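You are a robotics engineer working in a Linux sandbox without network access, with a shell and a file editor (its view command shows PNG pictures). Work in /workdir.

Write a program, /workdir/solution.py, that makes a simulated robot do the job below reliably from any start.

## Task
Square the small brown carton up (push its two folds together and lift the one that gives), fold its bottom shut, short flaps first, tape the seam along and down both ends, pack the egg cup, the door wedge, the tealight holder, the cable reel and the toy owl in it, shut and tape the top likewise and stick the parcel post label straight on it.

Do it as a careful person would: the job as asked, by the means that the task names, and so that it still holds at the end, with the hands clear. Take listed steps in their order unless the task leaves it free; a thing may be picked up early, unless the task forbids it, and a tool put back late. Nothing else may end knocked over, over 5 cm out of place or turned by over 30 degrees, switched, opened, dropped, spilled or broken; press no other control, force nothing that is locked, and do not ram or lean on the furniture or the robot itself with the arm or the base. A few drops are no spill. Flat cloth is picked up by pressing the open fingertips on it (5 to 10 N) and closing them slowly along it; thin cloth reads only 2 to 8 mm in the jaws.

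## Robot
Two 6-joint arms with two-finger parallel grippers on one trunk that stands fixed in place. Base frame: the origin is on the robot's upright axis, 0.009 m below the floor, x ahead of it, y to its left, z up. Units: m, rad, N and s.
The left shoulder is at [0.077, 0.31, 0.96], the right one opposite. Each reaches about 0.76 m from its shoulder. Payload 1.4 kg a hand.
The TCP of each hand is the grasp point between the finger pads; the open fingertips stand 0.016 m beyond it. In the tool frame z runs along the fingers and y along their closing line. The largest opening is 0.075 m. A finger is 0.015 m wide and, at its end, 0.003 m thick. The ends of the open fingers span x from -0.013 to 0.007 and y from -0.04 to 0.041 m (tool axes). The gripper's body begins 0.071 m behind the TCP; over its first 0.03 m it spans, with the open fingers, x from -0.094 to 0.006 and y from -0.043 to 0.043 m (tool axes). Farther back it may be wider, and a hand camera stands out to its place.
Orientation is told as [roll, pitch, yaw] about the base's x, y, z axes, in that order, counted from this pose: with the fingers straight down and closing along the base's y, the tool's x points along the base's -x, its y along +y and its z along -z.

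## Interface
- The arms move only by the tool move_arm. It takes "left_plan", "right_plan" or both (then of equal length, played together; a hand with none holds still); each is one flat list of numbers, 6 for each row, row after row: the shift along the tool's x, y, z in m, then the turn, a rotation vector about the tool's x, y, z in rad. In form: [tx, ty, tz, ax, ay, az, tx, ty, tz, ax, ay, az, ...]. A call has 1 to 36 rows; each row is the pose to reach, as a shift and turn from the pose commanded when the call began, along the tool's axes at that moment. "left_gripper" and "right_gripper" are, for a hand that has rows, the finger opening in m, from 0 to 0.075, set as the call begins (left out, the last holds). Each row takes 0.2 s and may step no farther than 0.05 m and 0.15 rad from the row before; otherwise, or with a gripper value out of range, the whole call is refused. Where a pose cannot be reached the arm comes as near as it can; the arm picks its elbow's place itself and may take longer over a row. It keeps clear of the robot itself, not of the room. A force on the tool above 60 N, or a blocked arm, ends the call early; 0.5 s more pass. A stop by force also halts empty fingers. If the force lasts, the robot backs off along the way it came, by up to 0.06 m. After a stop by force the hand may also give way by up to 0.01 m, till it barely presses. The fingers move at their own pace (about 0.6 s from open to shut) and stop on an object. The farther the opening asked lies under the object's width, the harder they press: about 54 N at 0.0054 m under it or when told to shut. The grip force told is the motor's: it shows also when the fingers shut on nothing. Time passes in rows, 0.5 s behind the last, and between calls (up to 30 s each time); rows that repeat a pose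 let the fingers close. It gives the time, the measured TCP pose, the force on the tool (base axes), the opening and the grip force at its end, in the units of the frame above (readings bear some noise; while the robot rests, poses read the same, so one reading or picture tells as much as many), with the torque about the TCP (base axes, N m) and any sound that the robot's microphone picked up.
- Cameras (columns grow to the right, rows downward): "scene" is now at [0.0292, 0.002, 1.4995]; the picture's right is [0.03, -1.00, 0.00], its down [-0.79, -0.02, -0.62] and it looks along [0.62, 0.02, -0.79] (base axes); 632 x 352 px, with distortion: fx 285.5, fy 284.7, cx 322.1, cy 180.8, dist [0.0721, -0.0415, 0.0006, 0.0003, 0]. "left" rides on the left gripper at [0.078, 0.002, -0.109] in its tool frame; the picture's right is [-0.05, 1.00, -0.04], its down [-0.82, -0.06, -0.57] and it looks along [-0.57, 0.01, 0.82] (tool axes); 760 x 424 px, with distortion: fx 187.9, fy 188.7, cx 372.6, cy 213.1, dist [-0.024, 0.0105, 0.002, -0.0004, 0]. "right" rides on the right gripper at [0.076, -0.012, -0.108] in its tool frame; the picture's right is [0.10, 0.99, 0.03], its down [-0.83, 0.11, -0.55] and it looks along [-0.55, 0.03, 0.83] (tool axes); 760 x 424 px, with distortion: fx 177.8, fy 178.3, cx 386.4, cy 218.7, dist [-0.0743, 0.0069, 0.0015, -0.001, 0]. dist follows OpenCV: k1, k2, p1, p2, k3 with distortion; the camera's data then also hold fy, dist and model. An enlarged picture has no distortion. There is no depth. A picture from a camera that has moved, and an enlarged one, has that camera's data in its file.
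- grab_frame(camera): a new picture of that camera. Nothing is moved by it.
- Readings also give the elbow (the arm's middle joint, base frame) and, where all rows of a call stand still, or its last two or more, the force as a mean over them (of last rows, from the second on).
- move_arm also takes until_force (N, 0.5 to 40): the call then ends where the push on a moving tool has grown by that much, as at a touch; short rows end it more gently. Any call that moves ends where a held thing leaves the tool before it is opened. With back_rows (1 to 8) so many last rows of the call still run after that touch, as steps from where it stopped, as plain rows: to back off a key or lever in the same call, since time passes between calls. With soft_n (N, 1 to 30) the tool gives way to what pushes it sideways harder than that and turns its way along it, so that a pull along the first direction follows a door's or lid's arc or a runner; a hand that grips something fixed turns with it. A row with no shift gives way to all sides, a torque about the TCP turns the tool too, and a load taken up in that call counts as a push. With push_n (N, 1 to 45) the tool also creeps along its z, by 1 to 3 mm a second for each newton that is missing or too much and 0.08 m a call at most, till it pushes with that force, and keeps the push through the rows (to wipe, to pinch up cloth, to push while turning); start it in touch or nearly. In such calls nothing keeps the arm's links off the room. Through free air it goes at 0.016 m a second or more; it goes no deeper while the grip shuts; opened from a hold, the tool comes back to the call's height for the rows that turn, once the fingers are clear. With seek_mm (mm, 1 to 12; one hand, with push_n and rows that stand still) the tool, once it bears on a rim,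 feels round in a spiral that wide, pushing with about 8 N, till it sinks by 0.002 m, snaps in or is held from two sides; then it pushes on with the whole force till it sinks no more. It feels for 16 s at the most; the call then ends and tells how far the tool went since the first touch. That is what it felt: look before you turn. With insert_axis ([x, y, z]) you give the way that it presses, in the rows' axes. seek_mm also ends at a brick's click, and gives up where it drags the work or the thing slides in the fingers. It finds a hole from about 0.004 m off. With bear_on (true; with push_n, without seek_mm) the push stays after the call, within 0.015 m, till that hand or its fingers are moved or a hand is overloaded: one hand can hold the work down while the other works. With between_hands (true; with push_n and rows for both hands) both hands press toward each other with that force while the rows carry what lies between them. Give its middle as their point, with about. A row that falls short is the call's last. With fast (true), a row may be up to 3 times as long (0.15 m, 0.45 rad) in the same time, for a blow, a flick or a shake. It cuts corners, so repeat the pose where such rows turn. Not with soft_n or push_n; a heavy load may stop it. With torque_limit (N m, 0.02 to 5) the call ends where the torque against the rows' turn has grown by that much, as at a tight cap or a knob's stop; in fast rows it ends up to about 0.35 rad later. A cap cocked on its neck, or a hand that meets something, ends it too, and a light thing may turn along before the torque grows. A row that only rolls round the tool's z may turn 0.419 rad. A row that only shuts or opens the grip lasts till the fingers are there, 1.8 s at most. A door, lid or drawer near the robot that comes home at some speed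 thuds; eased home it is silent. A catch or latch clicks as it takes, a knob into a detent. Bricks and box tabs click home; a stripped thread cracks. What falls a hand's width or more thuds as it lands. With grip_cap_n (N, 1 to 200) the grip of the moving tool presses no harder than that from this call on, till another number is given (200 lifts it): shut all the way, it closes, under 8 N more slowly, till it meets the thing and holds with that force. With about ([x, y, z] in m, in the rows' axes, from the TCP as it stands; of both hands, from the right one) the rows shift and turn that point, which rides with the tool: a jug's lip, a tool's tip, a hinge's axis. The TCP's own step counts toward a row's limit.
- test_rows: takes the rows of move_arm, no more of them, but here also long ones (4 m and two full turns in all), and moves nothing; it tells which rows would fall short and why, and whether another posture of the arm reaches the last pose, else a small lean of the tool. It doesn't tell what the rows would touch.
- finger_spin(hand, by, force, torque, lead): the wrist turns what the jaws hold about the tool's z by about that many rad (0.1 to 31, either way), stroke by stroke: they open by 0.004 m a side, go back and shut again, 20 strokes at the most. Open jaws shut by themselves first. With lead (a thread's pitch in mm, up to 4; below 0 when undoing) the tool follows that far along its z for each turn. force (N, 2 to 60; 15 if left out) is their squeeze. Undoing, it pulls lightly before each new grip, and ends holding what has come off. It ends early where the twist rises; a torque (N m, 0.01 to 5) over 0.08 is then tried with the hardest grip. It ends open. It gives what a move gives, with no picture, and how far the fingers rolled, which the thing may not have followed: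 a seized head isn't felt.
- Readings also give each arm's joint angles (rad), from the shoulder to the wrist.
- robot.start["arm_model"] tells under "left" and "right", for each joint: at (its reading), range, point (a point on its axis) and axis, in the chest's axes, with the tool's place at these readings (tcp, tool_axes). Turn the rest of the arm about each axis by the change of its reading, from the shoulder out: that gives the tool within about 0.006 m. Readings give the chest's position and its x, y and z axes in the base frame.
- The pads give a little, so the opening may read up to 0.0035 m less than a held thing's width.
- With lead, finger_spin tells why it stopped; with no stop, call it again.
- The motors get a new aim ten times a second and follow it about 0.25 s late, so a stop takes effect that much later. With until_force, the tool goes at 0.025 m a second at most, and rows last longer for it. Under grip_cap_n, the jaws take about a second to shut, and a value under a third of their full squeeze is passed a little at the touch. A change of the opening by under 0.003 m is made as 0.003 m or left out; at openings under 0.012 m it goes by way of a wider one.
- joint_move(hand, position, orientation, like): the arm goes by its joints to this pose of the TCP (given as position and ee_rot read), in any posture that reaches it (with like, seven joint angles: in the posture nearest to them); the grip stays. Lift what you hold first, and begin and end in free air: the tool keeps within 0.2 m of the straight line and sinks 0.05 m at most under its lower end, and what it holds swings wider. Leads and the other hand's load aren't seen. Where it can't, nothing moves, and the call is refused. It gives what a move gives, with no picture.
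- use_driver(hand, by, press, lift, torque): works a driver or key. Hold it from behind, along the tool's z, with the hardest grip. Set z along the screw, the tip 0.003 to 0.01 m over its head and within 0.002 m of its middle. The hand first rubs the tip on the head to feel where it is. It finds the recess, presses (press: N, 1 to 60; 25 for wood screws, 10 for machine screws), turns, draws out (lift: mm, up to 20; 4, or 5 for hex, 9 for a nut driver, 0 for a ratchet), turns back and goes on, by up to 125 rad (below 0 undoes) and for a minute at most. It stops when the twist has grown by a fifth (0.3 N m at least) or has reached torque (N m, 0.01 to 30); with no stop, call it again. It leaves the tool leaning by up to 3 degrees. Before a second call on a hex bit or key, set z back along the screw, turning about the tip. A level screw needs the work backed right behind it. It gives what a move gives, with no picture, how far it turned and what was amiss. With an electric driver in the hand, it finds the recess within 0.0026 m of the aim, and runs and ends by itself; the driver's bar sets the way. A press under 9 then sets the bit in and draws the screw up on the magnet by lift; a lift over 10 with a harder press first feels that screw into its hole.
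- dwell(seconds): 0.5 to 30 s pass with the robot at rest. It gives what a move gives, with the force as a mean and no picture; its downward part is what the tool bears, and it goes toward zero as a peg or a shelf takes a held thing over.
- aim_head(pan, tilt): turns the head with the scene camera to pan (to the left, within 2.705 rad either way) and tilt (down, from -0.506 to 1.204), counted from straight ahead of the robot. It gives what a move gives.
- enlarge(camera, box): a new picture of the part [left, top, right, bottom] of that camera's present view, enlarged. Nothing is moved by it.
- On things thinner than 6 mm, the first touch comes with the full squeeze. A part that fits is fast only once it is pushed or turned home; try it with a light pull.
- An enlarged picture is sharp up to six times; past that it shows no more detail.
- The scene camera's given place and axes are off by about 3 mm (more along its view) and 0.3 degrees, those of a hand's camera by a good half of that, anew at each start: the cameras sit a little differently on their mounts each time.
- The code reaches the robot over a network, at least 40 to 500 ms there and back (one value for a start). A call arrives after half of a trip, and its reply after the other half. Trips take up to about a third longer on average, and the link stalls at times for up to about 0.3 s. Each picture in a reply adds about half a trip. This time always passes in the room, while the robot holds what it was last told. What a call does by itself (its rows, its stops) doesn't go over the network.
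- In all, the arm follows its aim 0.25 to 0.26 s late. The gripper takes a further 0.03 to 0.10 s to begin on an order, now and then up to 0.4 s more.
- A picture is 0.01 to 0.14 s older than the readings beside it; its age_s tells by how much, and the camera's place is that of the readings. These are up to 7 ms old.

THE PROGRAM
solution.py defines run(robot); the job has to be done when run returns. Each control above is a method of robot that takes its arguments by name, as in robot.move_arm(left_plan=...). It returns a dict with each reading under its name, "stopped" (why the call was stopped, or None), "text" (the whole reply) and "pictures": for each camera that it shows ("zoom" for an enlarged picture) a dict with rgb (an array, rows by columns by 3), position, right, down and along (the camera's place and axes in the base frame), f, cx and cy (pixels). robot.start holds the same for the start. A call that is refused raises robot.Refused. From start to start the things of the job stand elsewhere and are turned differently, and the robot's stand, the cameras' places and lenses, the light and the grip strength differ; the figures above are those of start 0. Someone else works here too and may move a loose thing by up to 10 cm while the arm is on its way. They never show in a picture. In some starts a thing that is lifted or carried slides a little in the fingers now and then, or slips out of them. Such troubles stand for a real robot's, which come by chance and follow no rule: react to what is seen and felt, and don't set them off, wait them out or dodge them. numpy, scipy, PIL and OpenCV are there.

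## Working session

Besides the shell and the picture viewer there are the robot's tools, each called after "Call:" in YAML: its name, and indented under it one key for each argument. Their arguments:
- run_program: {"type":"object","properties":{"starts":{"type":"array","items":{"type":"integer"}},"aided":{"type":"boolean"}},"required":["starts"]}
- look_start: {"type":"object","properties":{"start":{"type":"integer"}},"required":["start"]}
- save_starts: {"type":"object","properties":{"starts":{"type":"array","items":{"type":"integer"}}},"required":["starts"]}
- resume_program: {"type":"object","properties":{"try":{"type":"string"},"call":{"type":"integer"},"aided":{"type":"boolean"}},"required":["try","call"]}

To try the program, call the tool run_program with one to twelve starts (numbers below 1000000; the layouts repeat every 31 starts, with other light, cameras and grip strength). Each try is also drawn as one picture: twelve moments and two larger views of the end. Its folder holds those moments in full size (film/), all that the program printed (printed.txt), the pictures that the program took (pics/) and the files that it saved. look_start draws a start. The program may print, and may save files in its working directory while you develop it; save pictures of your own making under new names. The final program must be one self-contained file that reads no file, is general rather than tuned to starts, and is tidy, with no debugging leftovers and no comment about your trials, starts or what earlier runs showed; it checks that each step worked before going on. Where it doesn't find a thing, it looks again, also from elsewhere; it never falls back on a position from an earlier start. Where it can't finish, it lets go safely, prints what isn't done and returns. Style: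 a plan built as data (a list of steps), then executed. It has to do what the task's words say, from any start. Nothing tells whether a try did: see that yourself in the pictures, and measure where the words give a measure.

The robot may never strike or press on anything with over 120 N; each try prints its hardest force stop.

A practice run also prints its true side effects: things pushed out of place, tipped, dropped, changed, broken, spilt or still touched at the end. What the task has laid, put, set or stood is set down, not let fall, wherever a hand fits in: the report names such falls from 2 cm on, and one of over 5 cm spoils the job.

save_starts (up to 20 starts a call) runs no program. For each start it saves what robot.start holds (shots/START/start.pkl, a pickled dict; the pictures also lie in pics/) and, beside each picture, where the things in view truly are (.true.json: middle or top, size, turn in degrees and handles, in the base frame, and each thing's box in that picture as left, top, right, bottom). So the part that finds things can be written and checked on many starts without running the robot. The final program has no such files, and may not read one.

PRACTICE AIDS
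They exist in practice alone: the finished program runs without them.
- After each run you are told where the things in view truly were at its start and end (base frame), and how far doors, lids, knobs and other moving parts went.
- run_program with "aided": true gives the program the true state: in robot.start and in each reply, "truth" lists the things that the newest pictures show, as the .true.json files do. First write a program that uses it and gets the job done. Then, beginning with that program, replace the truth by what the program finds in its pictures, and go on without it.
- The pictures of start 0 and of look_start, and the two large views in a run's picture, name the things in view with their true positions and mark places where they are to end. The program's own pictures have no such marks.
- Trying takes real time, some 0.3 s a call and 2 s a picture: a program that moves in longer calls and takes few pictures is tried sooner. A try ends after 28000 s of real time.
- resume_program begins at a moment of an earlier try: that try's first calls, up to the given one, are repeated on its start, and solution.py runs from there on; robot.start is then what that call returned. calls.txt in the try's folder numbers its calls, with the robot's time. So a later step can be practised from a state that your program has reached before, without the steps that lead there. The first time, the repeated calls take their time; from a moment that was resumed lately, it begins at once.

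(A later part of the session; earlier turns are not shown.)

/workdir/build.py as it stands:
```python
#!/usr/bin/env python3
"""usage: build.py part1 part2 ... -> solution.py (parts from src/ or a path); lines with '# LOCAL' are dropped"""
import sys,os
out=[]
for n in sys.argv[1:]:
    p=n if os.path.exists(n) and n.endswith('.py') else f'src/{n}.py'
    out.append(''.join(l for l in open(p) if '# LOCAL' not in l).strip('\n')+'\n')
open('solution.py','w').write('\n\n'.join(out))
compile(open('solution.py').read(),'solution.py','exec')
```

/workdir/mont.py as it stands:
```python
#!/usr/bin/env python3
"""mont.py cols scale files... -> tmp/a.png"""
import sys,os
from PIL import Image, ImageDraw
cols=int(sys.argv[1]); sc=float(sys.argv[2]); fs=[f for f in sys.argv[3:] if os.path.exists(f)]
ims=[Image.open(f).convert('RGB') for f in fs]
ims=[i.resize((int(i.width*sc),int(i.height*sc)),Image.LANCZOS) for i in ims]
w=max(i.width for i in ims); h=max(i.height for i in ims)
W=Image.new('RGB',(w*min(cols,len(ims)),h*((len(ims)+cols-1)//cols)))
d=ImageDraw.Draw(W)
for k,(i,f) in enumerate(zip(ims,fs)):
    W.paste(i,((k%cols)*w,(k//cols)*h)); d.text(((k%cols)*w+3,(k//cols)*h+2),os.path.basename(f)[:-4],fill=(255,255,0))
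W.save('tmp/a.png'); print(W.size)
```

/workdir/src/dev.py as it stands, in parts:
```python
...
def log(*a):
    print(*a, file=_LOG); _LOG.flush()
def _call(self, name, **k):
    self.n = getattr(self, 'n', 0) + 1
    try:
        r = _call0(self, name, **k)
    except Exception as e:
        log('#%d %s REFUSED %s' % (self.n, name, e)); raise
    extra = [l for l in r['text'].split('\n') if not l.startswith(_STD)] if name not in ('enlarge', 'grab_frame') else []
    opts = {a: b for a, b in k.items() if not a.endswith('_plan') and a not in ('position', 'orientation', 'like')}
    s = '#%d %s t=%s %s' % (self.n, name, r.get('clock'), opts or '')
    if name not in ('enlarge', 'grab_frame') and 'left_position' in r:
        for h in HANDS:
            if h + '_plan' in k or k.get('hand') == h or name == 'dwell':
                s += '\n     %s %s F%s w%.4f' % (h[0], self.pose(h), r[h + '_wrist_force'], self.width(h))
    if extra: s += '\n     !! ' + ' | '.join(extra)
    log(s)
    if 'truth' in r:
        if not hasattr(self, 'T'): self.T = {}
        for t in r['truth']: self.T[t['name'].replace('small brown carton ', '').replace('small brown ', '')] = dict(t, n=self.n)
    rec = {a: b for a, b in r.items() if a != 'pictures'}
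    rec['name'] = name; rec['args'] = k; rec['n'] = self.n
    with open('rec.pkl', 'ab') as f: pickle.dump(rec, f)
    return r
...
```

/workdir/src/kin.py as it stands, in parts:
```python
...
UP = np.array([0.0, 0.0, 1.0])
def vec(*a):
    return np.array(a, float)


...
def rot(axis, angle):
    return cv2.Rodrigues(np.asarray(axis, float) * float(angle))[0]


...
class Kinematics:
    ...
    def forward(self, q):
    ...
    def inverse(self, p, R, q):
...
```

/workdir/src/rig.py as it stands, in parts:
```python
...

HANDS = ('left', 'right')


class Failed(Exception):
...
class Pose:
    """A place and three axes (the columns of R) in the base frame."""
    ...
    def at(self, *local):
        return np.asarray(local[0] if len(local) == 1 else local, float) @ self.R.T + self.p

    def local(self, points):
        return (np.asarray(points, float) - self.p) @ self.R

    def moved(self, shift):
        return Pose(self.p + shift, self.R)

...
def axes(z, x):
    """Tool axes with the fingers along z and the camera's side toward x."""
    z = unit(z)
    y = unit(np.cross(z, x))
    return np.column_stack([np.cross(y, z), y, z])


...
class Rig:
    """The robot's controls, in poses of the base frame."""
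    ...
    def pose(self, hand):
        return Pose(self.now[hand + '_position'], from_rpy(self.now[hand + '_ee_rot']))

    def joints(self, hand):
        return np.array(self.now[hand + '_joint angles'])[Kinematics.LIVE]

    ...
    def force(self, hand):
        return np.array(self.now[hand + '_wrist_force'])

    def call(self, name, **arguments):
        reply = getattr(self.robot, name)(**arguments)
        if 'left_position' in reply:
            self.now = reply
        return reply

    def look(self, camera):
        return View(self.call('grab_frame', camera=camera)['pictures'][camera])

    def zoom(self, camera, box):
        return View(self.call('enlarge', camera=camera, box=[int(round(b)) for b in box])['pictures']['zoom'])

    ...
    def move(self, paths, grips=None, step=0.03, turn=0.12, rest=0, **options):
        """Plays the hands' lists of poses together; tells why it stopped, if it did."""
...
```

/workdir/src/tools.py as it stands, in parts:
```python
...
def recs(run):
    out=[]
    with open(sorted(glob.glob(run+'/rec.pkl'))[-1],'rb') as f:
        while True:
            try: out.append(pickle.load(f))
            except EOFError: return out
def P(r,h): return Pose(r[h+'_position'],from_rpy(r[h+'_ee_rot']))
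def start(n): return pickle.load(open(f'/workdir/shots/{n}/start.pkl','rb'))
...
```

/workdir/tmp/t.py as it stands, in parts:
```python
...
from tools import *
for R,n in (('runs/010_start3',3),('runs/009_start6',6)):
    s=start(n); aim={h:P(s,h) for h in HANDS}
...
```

```bash
cd /workdir; python3 - <<'EOF'
import sys; sys.path.insert(0,'src')
from tools import *
for r in recs('runs/010_start3')[8:14]:
    print(r['n'],r['name'],[t['centre'] for t in r['truth'] if t['name']=='small brown carton'])
s=open('/workdir/src/rig.py').read()
s=s.replace('''    def call(self, name''','''    def loaded(self, hand, pose, *loads):
        """The aim at which the soft joints hold the tool at this pose while it exerts the (force, point) loads."""
        kin = self.kin[hand]
        q, _ = kin.inverse(pose.p, pose.R, self.joints(hand))
        p, R, points, shafts = kin.forward(q)
        torques = sum(np.cross(shafts, at - points) @ force for force, at in loads)
        p2, R2 = kin.forward(q + torques / STIFFNESS)[:2]
        return Pose(pose.p + p2 - p, R2 @ R.T @ pose.R)

    def call(self, name''').replace("HANDS = ('left', 'right')\n","HANDS = ('left', 'right')\nSTIFFNESS = vec(80, 80, 80, 10, 10, 10)\n")
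open('/workdir/src/rig.py','w').write(s)
EOF
cat > exp/e2.py <<'EOF'
def tip(p,z,x):
    R=axes(z,x); return Pose(p-0.016*R[:,2],R)
def run(robot):
    g=Rig(robot)
    c=[t for t in robot.start['truth'] if t['name']=='small brown carton'][0]
    zt=c['foot_top_z'][0]
    C=Pose([*c['centre'][:2],zt],rot(UP,np.radians(c['yaw']))); u,v=C.R[:,0],C.R[:,1]
    g.call('aim_head',pan=-0.2,tilt=1.1); g.look('scene')
    def L(uu,z,t=25,F=(0,0)):
        t=np.radians(t); P=tip(C.at(uu,0,z),u*np.sin(t)-UP*np.cos(t),-v); return g.loaded('left',P,(F[0]*u+F[1]*UP,P.at(0,0,0.013)))
    def Rr(uu,z,t=25,F=(0,0)):
        t=np.radians(t); P=tip(C.at(uu,0,z),-u*np.sin(t)-UP*np.cos(t),-v); return g.loaded('right',P,(F[0]*u+F[1]*UP,P.at(0,0,0.01)))
    def show(tag):
        log('>>',tag,g.T['left wall']['now'],g.T['carton']['centre'],g.T['carton']['tilt'],'L',C.local(g.pose('left').at(0,0,0.016)),'R',C.local(g.pose('right').at(0,0,0.016)),g.force('left'),g.force('right'))
    tl,tr=15,10
    g.move({'left':L(-0.13,0.08,tl),'right':Rr(0.285,0.08,tr)},{'left':0,'right':0})
    g.move({'left':L(-0.125,-0.001,tl),'right':Rr(0.28,-0.001,tr)},step=0.015,rest=2); show('down')
    g.look('scene')
    g.move({'left':L(-0.114,0.001,tl,(10,-1)),'right':Rr(0.264,0,tr,(-10,0))},step=0.01,rest=2); show('squeeze')
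    g.zoom('left',[300,160,460,250]); g.zoom('right',[320,160,480,250])
    for F in (10,20,30,40,48):
        g.move({'left':L(-0.114,0.001,tl,(F,-1+F*0.08)),'right':Rr(0.263,0.03,tr,(-F,0.5-F*0.08))},step=0.01,rest=2); show(F)
        if g.T['left wall']['now']>5: break
    g.zoom('left',[300,160,460,250]); g.zoom('right',[320,160,480,250]); g.look('scene')
EOF
./build.py kin rig dev exp/e2.py
```

```text
9 move_arm [[0.398, -0.067, 0.758]]
10 grab_frame [[0.398, -0.067, 0.758]]
11 move_arm [[0.402, -0.058, 0.768]]
12 grab_frame [[0.402, -0.058, 0.768]]
13 move_arm [[0.425, -0.044, 0.78]]
14 grab_frame [[0.425, -0.044, 0.78]]
```

Call:
run_program:
  starts: [3]
  aided: true

```text
start 3: the program ran to its end; ended at 21 s after 16 calls; force stops 0; side effects: none; picture: runs/011_start3/film.png
truly, at the start (base frame, m): small brown carton middle [0.396, -0.068, 0.746], turned -95.0 degrees; egg cup middle [0.378, 0.333, 0.771], turned 122.0 degrees; small brown carton inside top [0.352, -0.065, 0.823], turned -95.0 degrees; door wedge middle [0.343, 0.177, 0.764], turned 136.0 degrees; tealight holder middle [0.402, 0.225, 0.765], turned -14.0 degrees; cable reel middle [0.331, 0.258, 0.762], turned -177.0 degrees; toy owl middle [0.461, 0.284, 0.767], turned 38.0 degrees; parcel post label middle [0.613, 0.117, 0.82], turned -82.0 degrees; small brown carton left bottom flap middle [0.315, -0.026, 0.753], turned to 0.0 degrees (shut 90.0, open 0.0); small brown carton front bottom flap middle [0.308, -0.061, 0.746], turned to 0.0 degrees (shut 90.0, open 0.0); order tray middle [0.384, 0.242, 0.752], turned -39.0 degrees; small brown carton left wall middle [0.399, -0.033, 0.753], turned to 2.0 degrees (shut 90.0, open 0.0); small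 brown carton back bottom flap middle [0.295, -0.21, 0.756], turned to 0.0 degrees (shut 90.0, open 0.0); small brown carton back wall middle [0.383, -0.218, 0.756], turned to 178.0 degrees (shut 90.0, open 0.0); small brown carton left top flap middle [0.484, -0.041, 0.753], turned to 0.0 degrees (shut 90.0, open 0.0); small brown carton front top flap middle [0.485, -0.076, 0.746], turned to 0.0 degrees (shut 90.0, open 0.0)
truly, at the end (base frame, m): small brown carton middle [0.399, -0.03, 0.746], turned -96.0 degrees; egg cup middle [0.378, 0.333, 0.771], turned 122.0 degrees; small brown carton inside top [0.355, -0.025, 0.823], turned -96.0 degrees; door wedge middle [0.343, 0.177, 0.764], turned 136.0 degrees; tealight holder middle [0.402, 0.225, 0.765], turned -14.0 degrees; cable reel middle [0.331, 0.258, 0.762], turned -177.0 degrees; toy owl middle [0.461, 0.284, 0.767], turned 38.0 degrees; parcel post label middle [0.613, 0.117, 0.82], turned -82.0 degrees; small brown carton back wall middle [0.383, -0.179, 0.756], turned to 178.0 degrees (shut 90.0, open 0.0); small brown carton back bottom flap middle [0.295, -0.169, 0.756], turned to 0.0 degrees (shut 90.0, open 0.0); small brown carton back top flap middle [0.472, -0.188, 0.756], turned to 0.0 degrees (shut 90.0, open 0.0); small brown carton front bottom flap middle [0.311, -0.02, 0.746], turned to 0.0 degrees (shut 90.0, open 0.0); small brown carton left wall middle [0.403, 0.005, 0.753], turned to 2.0 degrees (shut 90.0, open 0.0); small brown carton left bottom flap middle [0.319, 0.014, 0.753], turned to 0.0 degrees (shut 90.0, open 0.0); small brown carton front top flap middle [0.488, -0.039, 0.746], turned to 0.0 degrees (shut 90.0, open 0.0); small brown carton left top flap middle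 [0.488, -0.004, 0.753], turned to 0.0 degrees (shut 90.0, open 0.0)
truly, parts that move: small brown carton left bottom flap turns from 90 (shut) to 0 (open) degrees: 0 at the start, 0 to 0 on the way, 0 at the end; small brown carton front bottom flap turns from 90 (shut) to 0 (open) degrees: 0 at the start, 0 to 0 on the way, 0 at the end; small brown carton left wall turns from 90 (shut) to 0 (open) degrees: 2 at the start, 2 to 2 on the way, 2 at the end; small brown carton back bottom flap turns from 90 (shut) to 0 (open) degrees: 0 at the start, 0 to 0 on the way, 0 at the end; small brown carton back wall turns from 90 (shut) to 0 (open) degrees: 178 at the start, 178 to 178 on the way, 178 at the end; small brown carton left top flap turns from 90 (shut) to 0 (open) degrees: 0 at the start, 0 to 0 on the way, 0 at the end; small brown carton front top flap turns from 90 (shut) to 0 (open) degrees: 0 at the start, 0 to 0 on the way, 0 at the end; small brown carton back top flap turns from 90 (shut) to 0 (open) degrees: 0 at the start, 0 to 0 on the way, 0 at the end
```

```bash
cd /workdir; R=$(ls -d runs/* | tail -1); ./mont.py 3 0.65 $(ls $R/pics/*.png | tail -6); grep ">>\|!!" $R/log.txt
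```

```text
(1482, 548)
>> down 2.0 [0.396, -0.068, 0.746] 0 L [-0.1254  0.0034  0.0048] R [0.2829 0.0027 0.0026] [0.  0.6 1.1] [ 0.  -0.3  0.4]
>> squeeze 2.0 [0.399, -0.031, 0.746] 0 L [-0.0635  0.003   0.0206] R [ 0.2224 -0.0028  0.0082] [-1.3  1.1 -0.1] [ 0.7 -0.2  0.3]
>> 10 2.0 [0.399, -0.03, 0.746] 0 L [-0.0595  0.0072  0.0218] R [ 0.221  -0.0086  0.0309] [0.7 0.  0.9] [ 0.1  0.4 -0.7]
>> 20 2.0 [0.399, -0.03, 0.746] 0 L [-0.0105  0.0019  0.0444] R [ 0.1786 -0.014   0.0478] [-0.2  0.7 -0.5] [-0.1 -0.4  0.5]
>> 30 2.0 [0.399, -0.03, 0.746] 0 L [ 0.0354 -0.0084  0.0775] R [ 0.1391 -0.0235  0.0656] [ 1.2 -0.2 -0.2] [ 0.8 -0.3  0.8]
>> 40 2.0 [0.399, -0.03, 0.746] 0 L [ 0.0753 -0.0234  0.1176] R [ 0.1045 -0.0322  0.0894] [-0.4  0.8 -1.2] [ 0.  -0.9 -0.1]
>> 48 2.0 [0.399, -0.03, 0.746] 0 L [ 0.1014 -0.0408  0.1514] R [ 0.0804 -0.0408  0.1117] [ 0.4 -1.2 -0.5] [0.1 0.3 0.4]
```

View /workdir/tmp/a.png

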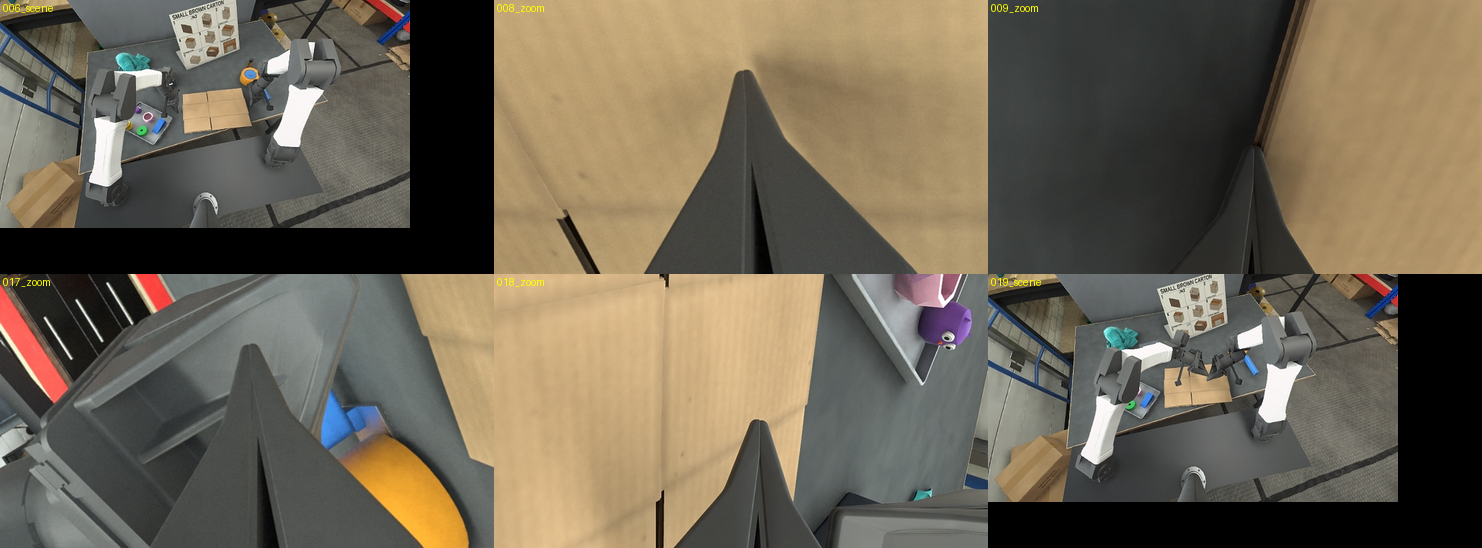

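```bash
cd /workdir; python3 - <<'EOF'
s=open('exp/e2.py').read()
i=s.index("    tl,tr=15,10")
s=s[:i]+'''    tl,tr=18,12
    g.move({'left':L(-0.13,0.08,tl),'right':Rr(0.285,0.08,tr)},{'left':0,'right':0})
    g.move({'left':L(-0.125,-0.008,tl),'right':Rr(0.28,-0.008,tr)},step=0.015,rest=2); show('down')
    zl=C.local(g.pose('left').at(0,0,0.016))[2]; zr=C.local(g.pose('right').at(0,0,0.016))[2]
    g.move({'left':L(-0.09,-0.004,tl),'right':Rr(0.245,-0.004,tr)},step=0.01,rest=2); show('touch')
    g.move({'left':L(-0.112,zl,tl,(10,-3)),'right':Rr(0.264,zr,tr,(-10,-2))},step=0.01,rest=2); show('squeeze')
    g.zoom('left',[300,160,460,250]); g.zoom('right',[320,160,480,250])
    for F in (10,20,30,40,48):
        g.move({'left':L(-0.114,zl,tl,(F,-2+F*0.08)),'right':Rr(0.263,0.03,tr,(-F,0.5-F*0.08))},step=0.01,rest=2); show(F)
        if g.T['left wall']['now']>5 or abs(g.force('left')[1])<3: break
    g.zoom('left',[300,160,460,250]); g.zoom('right',[320,160,480,250]); g.look('scene')
'''
open('exp/e2.py','w').write(s)
EOF
./build.py kin rig dev exp/e2.py
```

```text
(no output)
```

Call:
run_program:
  starts: [3]
  aided: true

```text
start 3: the program ran to its end; ended at 20 s after 15 calls; force stops 0; side effects: order box left is still touched; picture: runs/012_start3/film.png
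truly, at the start (base frame, m): small brown carton middle [0.396, -0.068, 0.746], turned -95.0 degrees; egg cup middle [0.378, 0.333, 0.771], turned 122.0 degrees; small brown carton inside top [0.352, -0.065, 0.823], turned -95.0 degrees; door wedge middle [0.343, 0.177, 0.764], turned 136.0 degrees; tealight holder middle [0.402, 0.225, 0.765], turned -14.0 degrees; cable reel middle [0.331, 0.258, 0.762], turned -177.0 degrees; toy owl middle [0.461, 0.284, 0.767], turned 38.0 degrees; parcel post label middle [0.613, 0.117, 0.82], turned -82.0 degrees; small brown carton left bottom flap middle [0.315, -0.026, 0.753], turned to 0.0 degrees (shut 90.0, open 0.0); small brown carton front bottom flap middle [0.308, -0.061, 0.746], turned to 0.0 degrees (shut 90.0, open 0.0); order tray middle [0.384, 0.242, 0.752], turned -39.0 degrees; small brown carton left wall middle [0.399, -0.033, 0.753], turned to 2.0 degrees (shut 90.0, open 0.0); small brown carton back bottom flap middle [0.295, -0.21, 0.756], turned to 0.0 degrees (shut 90.0, open 0.0); small brown carton back wall middle [0.383, -0.218, 0.756], turned to 178.0 degrees (shut 90.0, open 0.0); small brown carton left top flap middle [0.484, -0.041, 0.753], turned to 0.0 degrees (shut 90.0, open 0.0); small brown carton front top flap middle [0.485, -0.076, 0.746], turned to 0.0 degrees (shut 90.0, open 0.0)
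truly, at the end (base frame, m): small brown carton middle [0.394, -0.077, 0.747], turned -97.0 degrees; egg cup middle [0.378, 0.333, 0.771], turned 122.0 degrees; small brown carton inside top [0.35, -0.072, 0.823], turned -97.0 degrees; door wedge middle [0.343, 0.177, 0.764], turned 136.0 degrees; tealight holder middle [0.402, 0.225, 0.765], turned -14.0 degrees; cable reel middle [0.331, 0.258, 0.762], turned -177.0 degrees; toy owl middle [0.461, 0.284, 0.767], turned 38.0 degrees; parcel post label middle [0.613, 0.117, 0.82], turned -82.0 degrees; small brown carton right wall middle [0.371, -0.261, 0.749], turned to 2.0 degrees (shut 90.0, open 0.0); small brown carton left wall middle [0.399, -0.043, 0.753], turned to 2.0 degrees (shut 90.0, open 0.0); small brown carton back wall middle [0.375, -0.226, 0.756], turned to 178.0 degrees (shut 90.0, open 0.0); small brown carton right top flap middle [0.455, -0.272, 0.749], turned to 0.1 degrees (shut 90.0, open 0.0); small brown carton left top flap middle [0.483, -0.053, 0.753], turned to 0.0 degrees (shut 90.0, open 0.0); small brown carton right bottom flap middle [0.287, -0.25, 0.749], turned to 0.1 degrees (shut 90.0, open 0.0); small brown carton left bottom flap middle [0.315, -0.032, 0.753], turned to 0.0 degrees (shut 90.0, open 0.0); small brown carton back top flap middle [0.463, -0.237, 0.755], turned to 0.1 degrees (shut 90.0, open 0.0)
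truly, parts that move: small brown carton left bottom flap turns from 90 (shut) to 0 (open) degrees: 0 at the start, 0 to 0 on the way, 0 at the end; small brown carton front bottom flap turns from 90 (shut) to 0 (open) degrees: 0 at the start, 0 to 0 on the way, 0 at the end; small brown carton left wall turns from 90 (shut) to 0 (open) degrees: 2 at the start, 2 to 2 on the way, 2 at the end; small brown carton back bottom flap turns from 90 (shut) to 0 (open) degrees: 0 at the start, 0 to 0.1 on the way, 0.1 at the end; small brown carton back wall turns from 90 (shut) to 0 (open) degrees: 178 at the start, 178 to 178 on the way, 178 at the end; small brown carton left top flap turns from 90 (shut) to 0 (open) degrees: 0 at the start, 0 to 0 on the way, 0 at the end; small brown carton front top flap turns from 90 (shut) to 0 (open) degrees: 0 at the start, 0 to 0 on the way, -0 at the end; small brown carton back top flap turns from 90 (shut) to 0 (open) degrees: 0 at the start, 0 to 0.1 on the way, 0.1 at the end
```

```bash
cd /workdir; R=$(ls -d runs/* | tail -1); ./mont.py 3 0.6 $(ls $R/pics/*.png | tail -5); grep ">>\|!!" $R/log.txt
```

```text
(1368, 506)
>> down 2.0 [0.396, -0.068, 0.746] 0 L [-0.1257  0.0042  0.0023] R [ 0.2829  0.0027 -0.0006] [0.9 2.  7.1] [ 0.  -1.6  7.6]
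>> touch 2.0 [0.396, -0.07, 0.746] 0 L [-0.097   0.0024  0.0031] R [ 0.273   0.0037 -0.0004] [-0.7  2.9  3.5] [ 0.4 -6.1  4.2]
>> squeeze 2.0 [0.396, -0.067, 0.747] 0 L [-0.0975  0.0038  0.0044] R [0.2562 0.0025 0.0009] [2.9 5.1 2.8] [-1.6 -7.8 -0.1]
>> 10 2.0 [0.394, -0.066, 0.753] 4 L [-0.0982  0.0038  0.0051] R [ 0.2546 -0.0051  0.0246] [1.6 7.6 2. ] [-1.2 -7.4 -0.3]
>> 20 2.0 [0.394, -0.065, 0.754] 4 L [-0.0949  0.0038  0.006 ] R [ 0.2517 -0.005   0.0279] [ 1.3 16.3 -0.3] [ -2.3 -17.4   0.8]
>> 30 2.0 [0.394, -0.065, 0.755] 4 L [-0.091   0.0047  0.0073] R [ 0.249  -0.0055  0.0299] [ 2.1 24.8 -1.6] [ -2.8 -24.9   1.6]
     !! stops so far: 1 | stopped in row 5 (right hand): the arm was blocked (hand on something outside); the commanded pose is now the measured one
>> 40 2.0 [0.393, -0.069, 0.747] 0 L [-0.0979  0.002   0.0048] R [ 0.2628 -0.0043  0.0268] [ 0.1 -0.3  0. ] [0.4 0.4 0.3]
```

View /workdir/tmp/a.png

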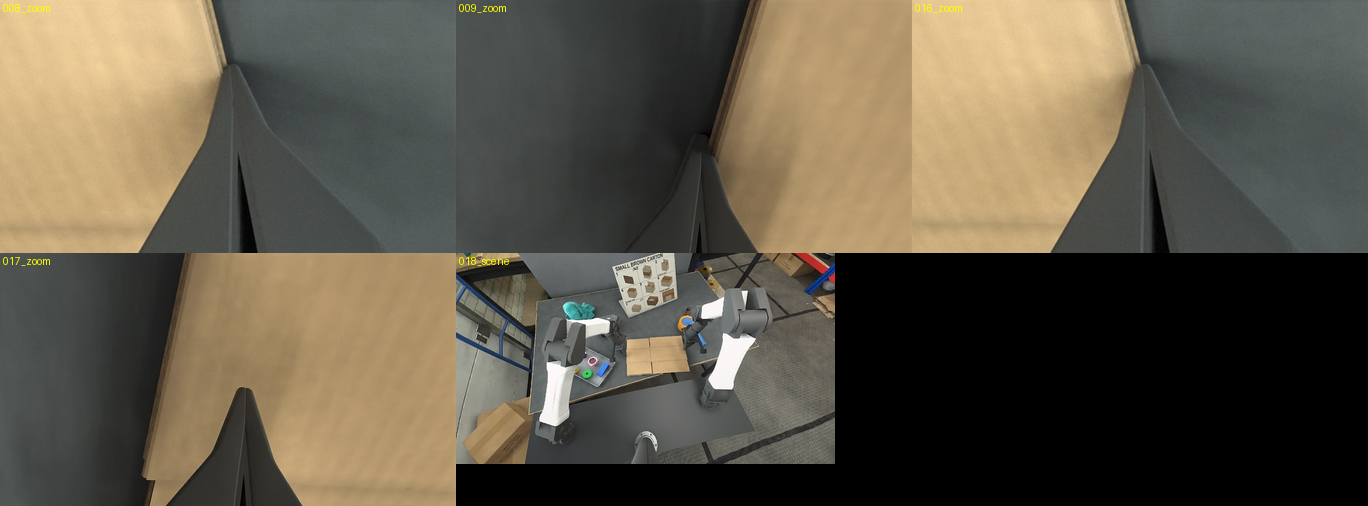

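```bash
cd /workdir; python3 - <<'EOF'
s=open('exp/e2.py').read()
i=s.index("    tl,tr=18,12")
s=s[:i]+'''    tl,tr=40,35
    for w in (0.010,0.007,0.014):
        c=g.T['carton']; C=Pose([*c['centre'][:2],zt],rot(UP,np.radians(c['yaw']))); u,v=C.R[:,0],C.R[:,1]
        g.move({'left':L(-0.115,0.05,tl),'right':Rr(0.285,0.05,tr)},{'left':0,'right':w})
        g.move({'left':L(-0.115,-0.003,tl),'right':Rr(0.283,0.0,tr)},step=0.015,rest=2); show('down')
        zl=C.local(g.pose('left').at(0,0,0.016))[2]; zr=C.local(g.pose('right').at(0,0,0.016))[2]
        g.move({'left':L(-0.085,zl-0.003,tl),'right':Rr(0.245,zr-0.002,tr)},step=0.01,rest=2); show('touch')
        g.move({'left':L(-0.097,zl,tl,(10,-3)),'right':Rr(0.264,zr,tr,(-10,-2))},step=0.01,rest=2); show('squeeze')
        g.zoom('left',[300,160,460,250]); g.zoom('right',[320,160,480,250])
        for F in (10,15,20,25,30):
            g.move({'left':L(-0.097,zl,tl,(F,-2+F*0.06)),'right':Rr(0.263,0.03,tr,(-F,0.5-F*0.06))},step=0.01,rest=2); show(F)
            if g.T['left wall']['now']>5: g.look('scene'); return
            if abs(g.force('left')[1])<3: break
        g.move({'left':L(-0.097,zl,tl,(3,-2)),'right':Rr(0.264,zr,tr,(-3,-1))},step=0.02)
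'''
open('exp/e2.py','w').write(s)
EOF
./build.py kin rig dev exp/e2.py
```

```text
(no output)
```

Call:
run_program:
  starts: [3]
  aided: true

```text
start 3: the program ran to its end; ended at 14 s after 11 calls; force stops 0; side effects: order box is still touched; order box back is still touched; picture: runs/013_start3/film.png
truly, at the start (base frame, m): small brown carton middle [0.396, -0.068, 0.746], turned -95.0 degrees; egg cup middle [0.378, 0.333, 0.771], turned 122.0 degrees; small brown carton inside top [0.352, -0.065, 0.823], turned -95.0 degrees; door wedge middle [0.343, 0.177, 0.764], turned 136.0 degrees; tealight holder middle [0.402, 0.225, 0.765], turned -14.0 degrees; cable reel middle [0.331, 0.258, 0.762], turned -177.0 degrees; toy owl middle [0.461, 0.284, 0.767], turned 38.0 degrees; parcel post label middle [0.613, 0.117, 0.82], turned -82.0 degrees; small brown carton left bottom flap middle [0.315, -0.026, 0.753], turned to 0.0 degrees (shut 90.0, open 0.0); small brown carton front bottom flap middle [0.308, -0.061, 0.746], turned to 0.0 degrees (shut 90.0, open 0.0); order tray middle [0.384, 0.242, 0.752], turned -39.0 degrees; small brown carton left wall middle [0.399, -0.033, 0.753], turned to 2.0 degrees (shut 90.0, open 0.0); small brown carton back bottom flap middle [0.295, -0.21, 0.756], turned to 0.0 degrees (shut 90.0, open 0.0); small brown carton back wall middle [0.383, -0.218, 0.756], turned to 178.0 degrees (shut 90.0, open 0.0); small brown carton left top flap middle [0.484, -0.041, 0.753], turned to 0.0 degrees (shut 90.0, open 0.0); small brown carton front top flap middle [0.485, -0.076, 0.746], turned to 0.0 degrees (shut 90.0, open 0.0)
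truly, at the end (base frame, m): small brown carton middle [0.395, -0.072, 0.747], turned -96.0 degrees; egg cup middle [0.378, 0.333, 0.771], turned 122.0 degrees; small brown carton inside top [0.35, -0.067, 0.824], turned -96.0 degrees; door wedge middle [0.343, 0.177, 0.764], turned 136.0 degrees; tealight holder middle [0.402, 0.225, 0.765], turned -14.0 degrees; cable reel middle [0.331, 0.258, 0.762], turned -177.0 degrees; toy owl middle [0.461, 0.284, 0.767], turned 38.0 degrees; parcel post label middle [0.613, 0.117, 0.82], turned -82.0 degrees; small brown carton left wall middle [0.399, -0.036, 0.764], turned to 9.7 degrees (shut 90.0, open 0.0); small brown carton right wall middle [0.375, -0.255, 0.759], turned to 9.7 degrees (shut 90.0, open 0.0); small brown carton left top flap middle [0.483, -0.045, 0.764], turned to 0.0 degrees (shut 90.0, open 0.0); small brown carton right top flap middle [0.459, -0.264, 0.76], turned to -0.0 degrees (shut 90.0, open 0.0); small brown carton left bottom flap middle [0.314, -0.027, 0.763], turned to 0.0 degrees (shut 90.0, open 0.0); small brown carton back wall middle [0.379, -0.219, 0.776], turned to 170.3 degrees (shut 90.0, open 0.0); small brown carton right bottom flap middle [0.29, -0.246, 0.759], turned to 0.0 degrees (shut 90.0, open 0.0); small brown carton front top flap middle [0.483, -0.082, 0.748], turned to 0.0 degrees (shut 90.0, open 0.0)
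truly, parts that move: small brown carton left bottom flap turns from 90 (shut) to 0 (open) degrees: 0 at the start, 0 to 0 on the way, 0 at the end; small brown carton front bottom flap turns from 90 (shut) to 0 (open) degrees: 0 at the start, 0 to 0.4 on the way, 0.4 at the end; small brown carton left wall turns from 90 (shut) to 0 (open) degrees: 2 at the start, 2 to 9.7 on the way, 9.7 at the end; small brown carton back bottom flap turns from 90 (shut) to 0 (open) degrees: 0 at the start, 0 to 0 on the way, 0 at the end; small brown carton back wall turns from 90 (shut) to 0 (open) degrees: 178 at the start, 170.3 to 178 on the way, 170.3 at the end; small brown carton left top flap turns from 90 (shut) to 0 (open) degrees: 0 at the start, 0 to 0 on the way, 0 at the end; small brown carton front top flap turns from 90 (shut) to 0 (open) degrees: 0 at the start, 0 to 0 on the way, 0 at the end; small brown carton back top flap turns from 90 (shut) to 0 (open) degrees: 0 at the start, 0 to 0 on the way, 0 at the end
```

```bash
cd /workdir; R=$(ls -d runs/* | tail -1); ./mont.py 3 0.6 $(ls $R/pics/*.png | tail -6); grep ">>\|!!" $R/log.txt
```

```text
(1368, 508)
>> down 2.0 [0.396, -0.068, 0.746] 0 L [-0.1146  0.0027  0.0052] R [0.2866 0.0024 0.0057] [-0.7  2.3  3.8] [-0.2 -2.1  5.1]
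>> touch 2.0 [0.396, -0.073, 0.747] 0 L [-0.0963  0.0023  0.0063] R [0.2668 0.0064 0.0049] [-1.2  4.9  3.1] [-0.5 -8.1  5.9]
>> squeeze 2.0 [0.396, -0.073, 0.747] 0 L [-0.0946  0.0024  0.0068] R [0.2657 0.0055 0.0059] [2.4 8.4 4. ] [-0.1 -8.1  2. ]
>> 10 2.0 [0.395, -0.072, 0.752] 2 L [-0.0948  0.0024  0.0072] R [0.2642 0.002  0.0238] [1.1 9.3 1.4] [ 0.5 -9.8 -0.2]
>> 15 9.7 [0.395, -0.072, 0.747] 0 L [-0.0932  0.0021  0.0078] R [0.2617 0.0004 0.0274] [-0.8 13.4  1.8] [ -0.5 -14.1   0.7]
```

View /workdir/tmp/a.png

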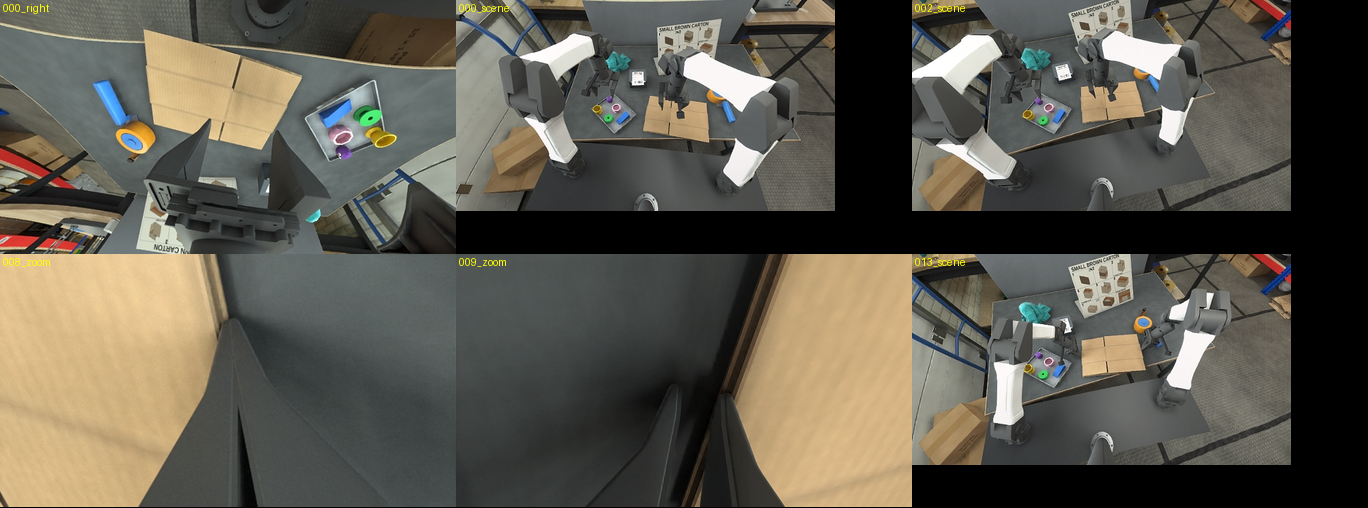

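```bash
cd /workdir
python3 - <<'EOF'
s=open('exp/e2.py').read()
s=s.replace("for w in (0.010,0.007,0.014):","for w in (0.010,):").replace("g.look('scene'); return","break").replace("        g.zoom('left',[300,160,460,250]); g.zoom('right',[320,160,480,250])\n","")
i=s.index("        g.move({'left':L(-0.097,zl,tl,(3,-2))")
s=s[:i]+'''
    def go(a0,a1):
        As=np.linspace(a0,a1,max(2,int(abs(a1-a0)/4)))[1:]
        def f(a): return min(10,1.0/np.sin(np.radians(min(a,60))))
        g.move({'left':[L(-0.097,zl+max(0,a-90)*0.00004,tl+max(0,a-90)*0.5,(f(a),-2)) for a in As],
                'right':[Rr(0.114+0.152*np.cos(np.radians(a)),0.002+0.148*np.sin(np.radians(a)),tr+a*0.1,(-f(a),0)) for a in As]},step=0.03,rest=1); show(a1)
    for a0,a1 in ((10,25),(25,45),(45,70),(70,90),(90,75),(75,60),(60,90),(90,110),(110,125)):
        go(a0,a1)
        if a1 in (45,90,60,125): g.look('right')
    g.look('scene')
    for a0,a1 in ((125,110),(110,95),(95,70)): go(a0,a1)
    g.move({'right':g.aim['right'].moved(0.06*u)}); show('free')
    g.call('dwell',seconds=10); show('later'); g.look('scene')
'''
open('exp/e2.py','w').write(s)
EOF
./build.py kin rig dev exp/e2.py
```

```text
(no output)
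```

Call:
run_program:
  starts: [3]
  aided: true

```text
start 3: the program ran to its end; ended at 46 s after 29 calls; force stops 0; side effects: none; picture: runs/014_start3/film.png
truly, at the start (base frame, m): small brown carton middle [0.396, -0.068, 0.746], turned -95.0 degrees; egg cup middle [0.378, 0.333, 0.771], turned 122.0 degrees; small brown carton inside top [0.352, -0.065, 0.823], turned -95.0 degrees; door wedge middle [0.343, 0.177, 0.764], turned 136.0 degrees; tealight holder middle [0.402, 0.225, 0.765], turned -14.0 degrees; cable reel middle [0.331, 0.258, 0.762], turned -177.0 degrees; toy owl middle [0.461, 0.284, 0.767], turned 38.0 degrees; parcel post label middle [0.613, 0.117, 0.82], turned -82.0 degrees; small brown carton left bottom flap middle [0.315, -0.026, 0.753], turned to 0.0 degrees (shut 90.0, open 0.0); small brown carton front bottom flap middle [0.308, -0.061, 0.746], turned to 0.0 degrees (shut 90.0, open 0.0); order tray middle [0.384, 0.242, 0.752], turned -39.0 degrees; small brown carton left wall middle [0.399, -0.033, 0.753], turned to 2.0 degrees (shut 90.0, open 0.0); small brown carton back bottom flap middle [0.295, -0.21, 0.756], turned to 0.0 degrees (shut 90.0, open 0.0); small brown carton back wall middle [0.383, -0.218, 0.756], turned to 178.0 degrees (shut 90.0, open 0.0); small brown carton left top flap middle [0.484, -0.041, 0.753], turned to 0.0 degrees (shut 90.0, open 0.0); small brown carton front top flap middle [0.485, -0.076, 0.746], turned to 0.0 degrees (shut 90.0, open 0.0)
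truly, at the end (base frame, m): small brown carton middle [0.389, -0.072, 0.746], turned -97.0 degrees; egg cup middle [0.378, 0.333, 0.771], turned 122.0 degrees; small brown carton inside top [0.345, -0.066, 0.823], turned -97.0 degrees; door wedge middle [0.343, 0.177, 0.764], turned 136.0 degrees; tealight holder middle [0.402, 0.225, 0.765], turned -14.0 degrees; cable reel middle [0.331, 0.258, 0.762], turned -177.0 degrees; toy owl middle [0.461, 0.284, 0.767], turned 38.0 degrees; parcel post label middle [0.613, 0.117, 0.82], turned -82.0 degrees; small brown carton left wall middle [0.399, 0.01, 0.818], turned to 67.0 degrees (shut 90.0, open 0.0); small brown carton left top flap middle [0.484, -0.001, 0.818], turned to 0.3 degrees (shut 90.0, open 0.0); small brown carton left bottom flap middle [0.315, 0.02, 0.818], turned to 0.0 degrees (shut 90.0, open 0.0); small brown carton right wall middle [0.372, -0.212, 0.817], turned to 67.0 degrees (shut 90.0, open 0.0); small brown carton right top flap middle [0.456, -0.222, 0.817], turned to -0.0 degrees (shut 90.0, open 0.0); small brown carton front top flap middle [0.477, -0.083, 0.746], turned to 0.0 degrees (shut 90.0, open 0.0); small brown carton right bottom flap middle [0.288, -0.201, 0.817], turned to -0.0 degrees (shut 90.0, open 0.0); small brown carton front bottom flap middle [0.301, -0.061, 0.747], turned to 0.2 degrees (shut 90.0, open 0.0)
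truly, parts that move: small brown carton left bottom flap turns from 90 (shut) to 0 (open) degrees: 0 at the start, 0 to 0 on the way, 0 at the end; small brown carton front bottom flap turns from 90 (shut) to 0 (open) degrees: 0 at the start, 0 to 0.2 on the way, 0.2 at the end; small brown carton left wall turns from 90 (shut) to 0 (open) degrees: 2 at the start, 2 to 126.6 on the way, 67 at the end; small brown carton back bottom flap turns from 90 (shut) to 0 (open) degrees: 0 at the start, 0 to 0 on the way, 0 at the end; small brown carton back wall turns from 90 (shut) to 0 (open) degrees: 178 at the start, 53.4 to 178 on the way, 106.4 at the end; small brown carton left top flap turns from 90 (shut) to 0 (open) degrees: 0 at the start, 0 to 0.3 on the way, 0.3 at the end; small brown carton front top flap turns from 90 (shut) to 0 (open) degrees: 0 at the start, 0 to 0 on the way, 0 at the end; small brown carton back top flap turns from 90 (shut) to 0 (open) degrees: 0 at the start, 0 to 0 on the way, 0 at the end
```

```bash
cd /workdir; R=$(ls -d runs/* | tail -1); ./mont.py 3 0.6 $(ls $R/pics/*.png | tail -6); grep ">>\|!!" $R/log.txt
```

```text
(1368, 508)
>> down 2.0 [0.396, -0.068, 0.746] 0 L [-0.1146  0.0027  0.0052] R [0.2866 0.0024 0.0057] [-0.7  2.3  3.8] [-0.2 -2.1  5.1]
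>> touch 2.0 [0.396, -0.073, 0.747] 0 L [-0.0964  0.0021  0.0064] R [0.2668 0.0064 0.0049] [-1.2  4.7  1.7] [-0.5 -7.8  5.3]
>> squeeze 2.0 [0.396, -0.072, 0.747] 0 L [-0.0947  0.0021  0.0067] R [0.2657 0.0052 0.0059] [0.8 7.2 2.9] [-0.1 -8.1  3. ]
>> 10 3.2 [0.395, -0.072, 0.751] 2 L [-0.0947  0.0022  0.0072] R [0.264  0.0015 0.0243] [ 0.7 10.1  0.2] [ 0.1 -9.7 -1. ]
>> 15 9.8 [0.394, -0.072, 0.747] 0 L [-0.0933  0.0021  0.008 ] R [ 0.2615 -0.0011  0.027 ] [ 1.1 14.5  0.9] [ -0.7 -13.4   0.5]
>> 25 6.8 [0.394, -0.072, 0.757] 6 L [-0.0974  0.0023  0.0063] R [ 0.2618 -0.0013  0.0547] [0.6 2.5 2.7] [-1.  -4.1 -0.7]
>> 45 7.5 [0.397, -0.069, 0.77] 12 L [-0.0985  0.0023  0.0058] R [0.25   0.0086 0.0974] [-0.3  1.8  2.2] [-0.8 -8.5  2.2]
>> 70 68.8 [0.395, -0.071, 0.747] 0 L [-0.0996  0.0022  0.0057] R [0.1711 0.0031 0.1387] [-1.1  0.9  1.3] [ 2.2 -3.5  2.2]
>> 90 90.8 [0.394, -0.071, 0.748] 1 L [-0.0996  0.0022  0.0057] R [0.1168 0.0013 0.1488] [-0.8  0.4  1.9] [ 1.4 -1.7  0.7]
>> 75 76.9 [0.398, -0.072, 0.748] 1 L [-0.0995  0.0022  0.0057] R [ 0.151  -0.0011  0.1471] [-0.9  3.4  2.2] [-1.2 -0.4  0.4]
>> 60 62.5 [0.397, -0.071, 0.747] 0 L [-0.0995  0.0022  0.0058] R [ 0.1868 -0.0015  0.1326] [-0.6  2.6  2.1] [-0.2 -0.1 -0.3]
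>> 90 91.1 [0.397, -0.072, 0.748] 1 L [-0.0996  0.0022  0.0057] R [0.1153 0.0006 0.1491] [-1.2  1.8  1.7] [ 1.  -2.1  2. ]
>> 110 110.7 [0.396, -0.071, 0.75] 1 L [-0.1013  0.001   0.0062] R [0.0632 0.003  0.1436] [0.  1.1 1.4] [ 1.4 -1.2  0.4]
>> 125 126.6 [0.394, -0.075, 0.752] 2 L [-0.1029 -0.0007  0.0065] R [0.0328 0.0017 0.1257] [-0.2  6.2  2.2] [-0.4 -3.5  1.6]
>> 110 114.2 [0.387, -0.072, 0.747] 0 L [-0.1015  0.0007  0.0068] R [ 0.0592 -0.0036  0.1376] [1.2 5.6 3.9] [-1.7  0.3 -1.5]
>> 95 99.6 [0.388, -0.072, 0.746] 0 L [-0.0998  0.0017  0.0068] R [ 0.0952 -0.0032  0.1487] [1.1 3.7 2.6] [ 1.  -0.5 -0.3]
>> 70 73.6 [0.389, -0.072, 0.746] 0 L [-0.0992  0.0022  0.0063] R [ 0.1599 -0.0024  0.1468] [1.7 2.8 4.5] [-1.3 -0.1  0.6]
>> free 67.1 [0.389, -0.072, 0.746] 0 L [-0.0992  0.0022  0.0063] R [ 0.2208 -0.0013  0.1452] [0.8 4.2 4.9] [-1.1  1.8 -0.8]
>> later 67.0 [0.389, -0.072, 0.746] 0 L [-0.0992  0.0022  0.0063] R [ 0.2209 -0.0013  0.1453] [1.5 3.1 3.8] [-1.5  1.4 -0.3]
```

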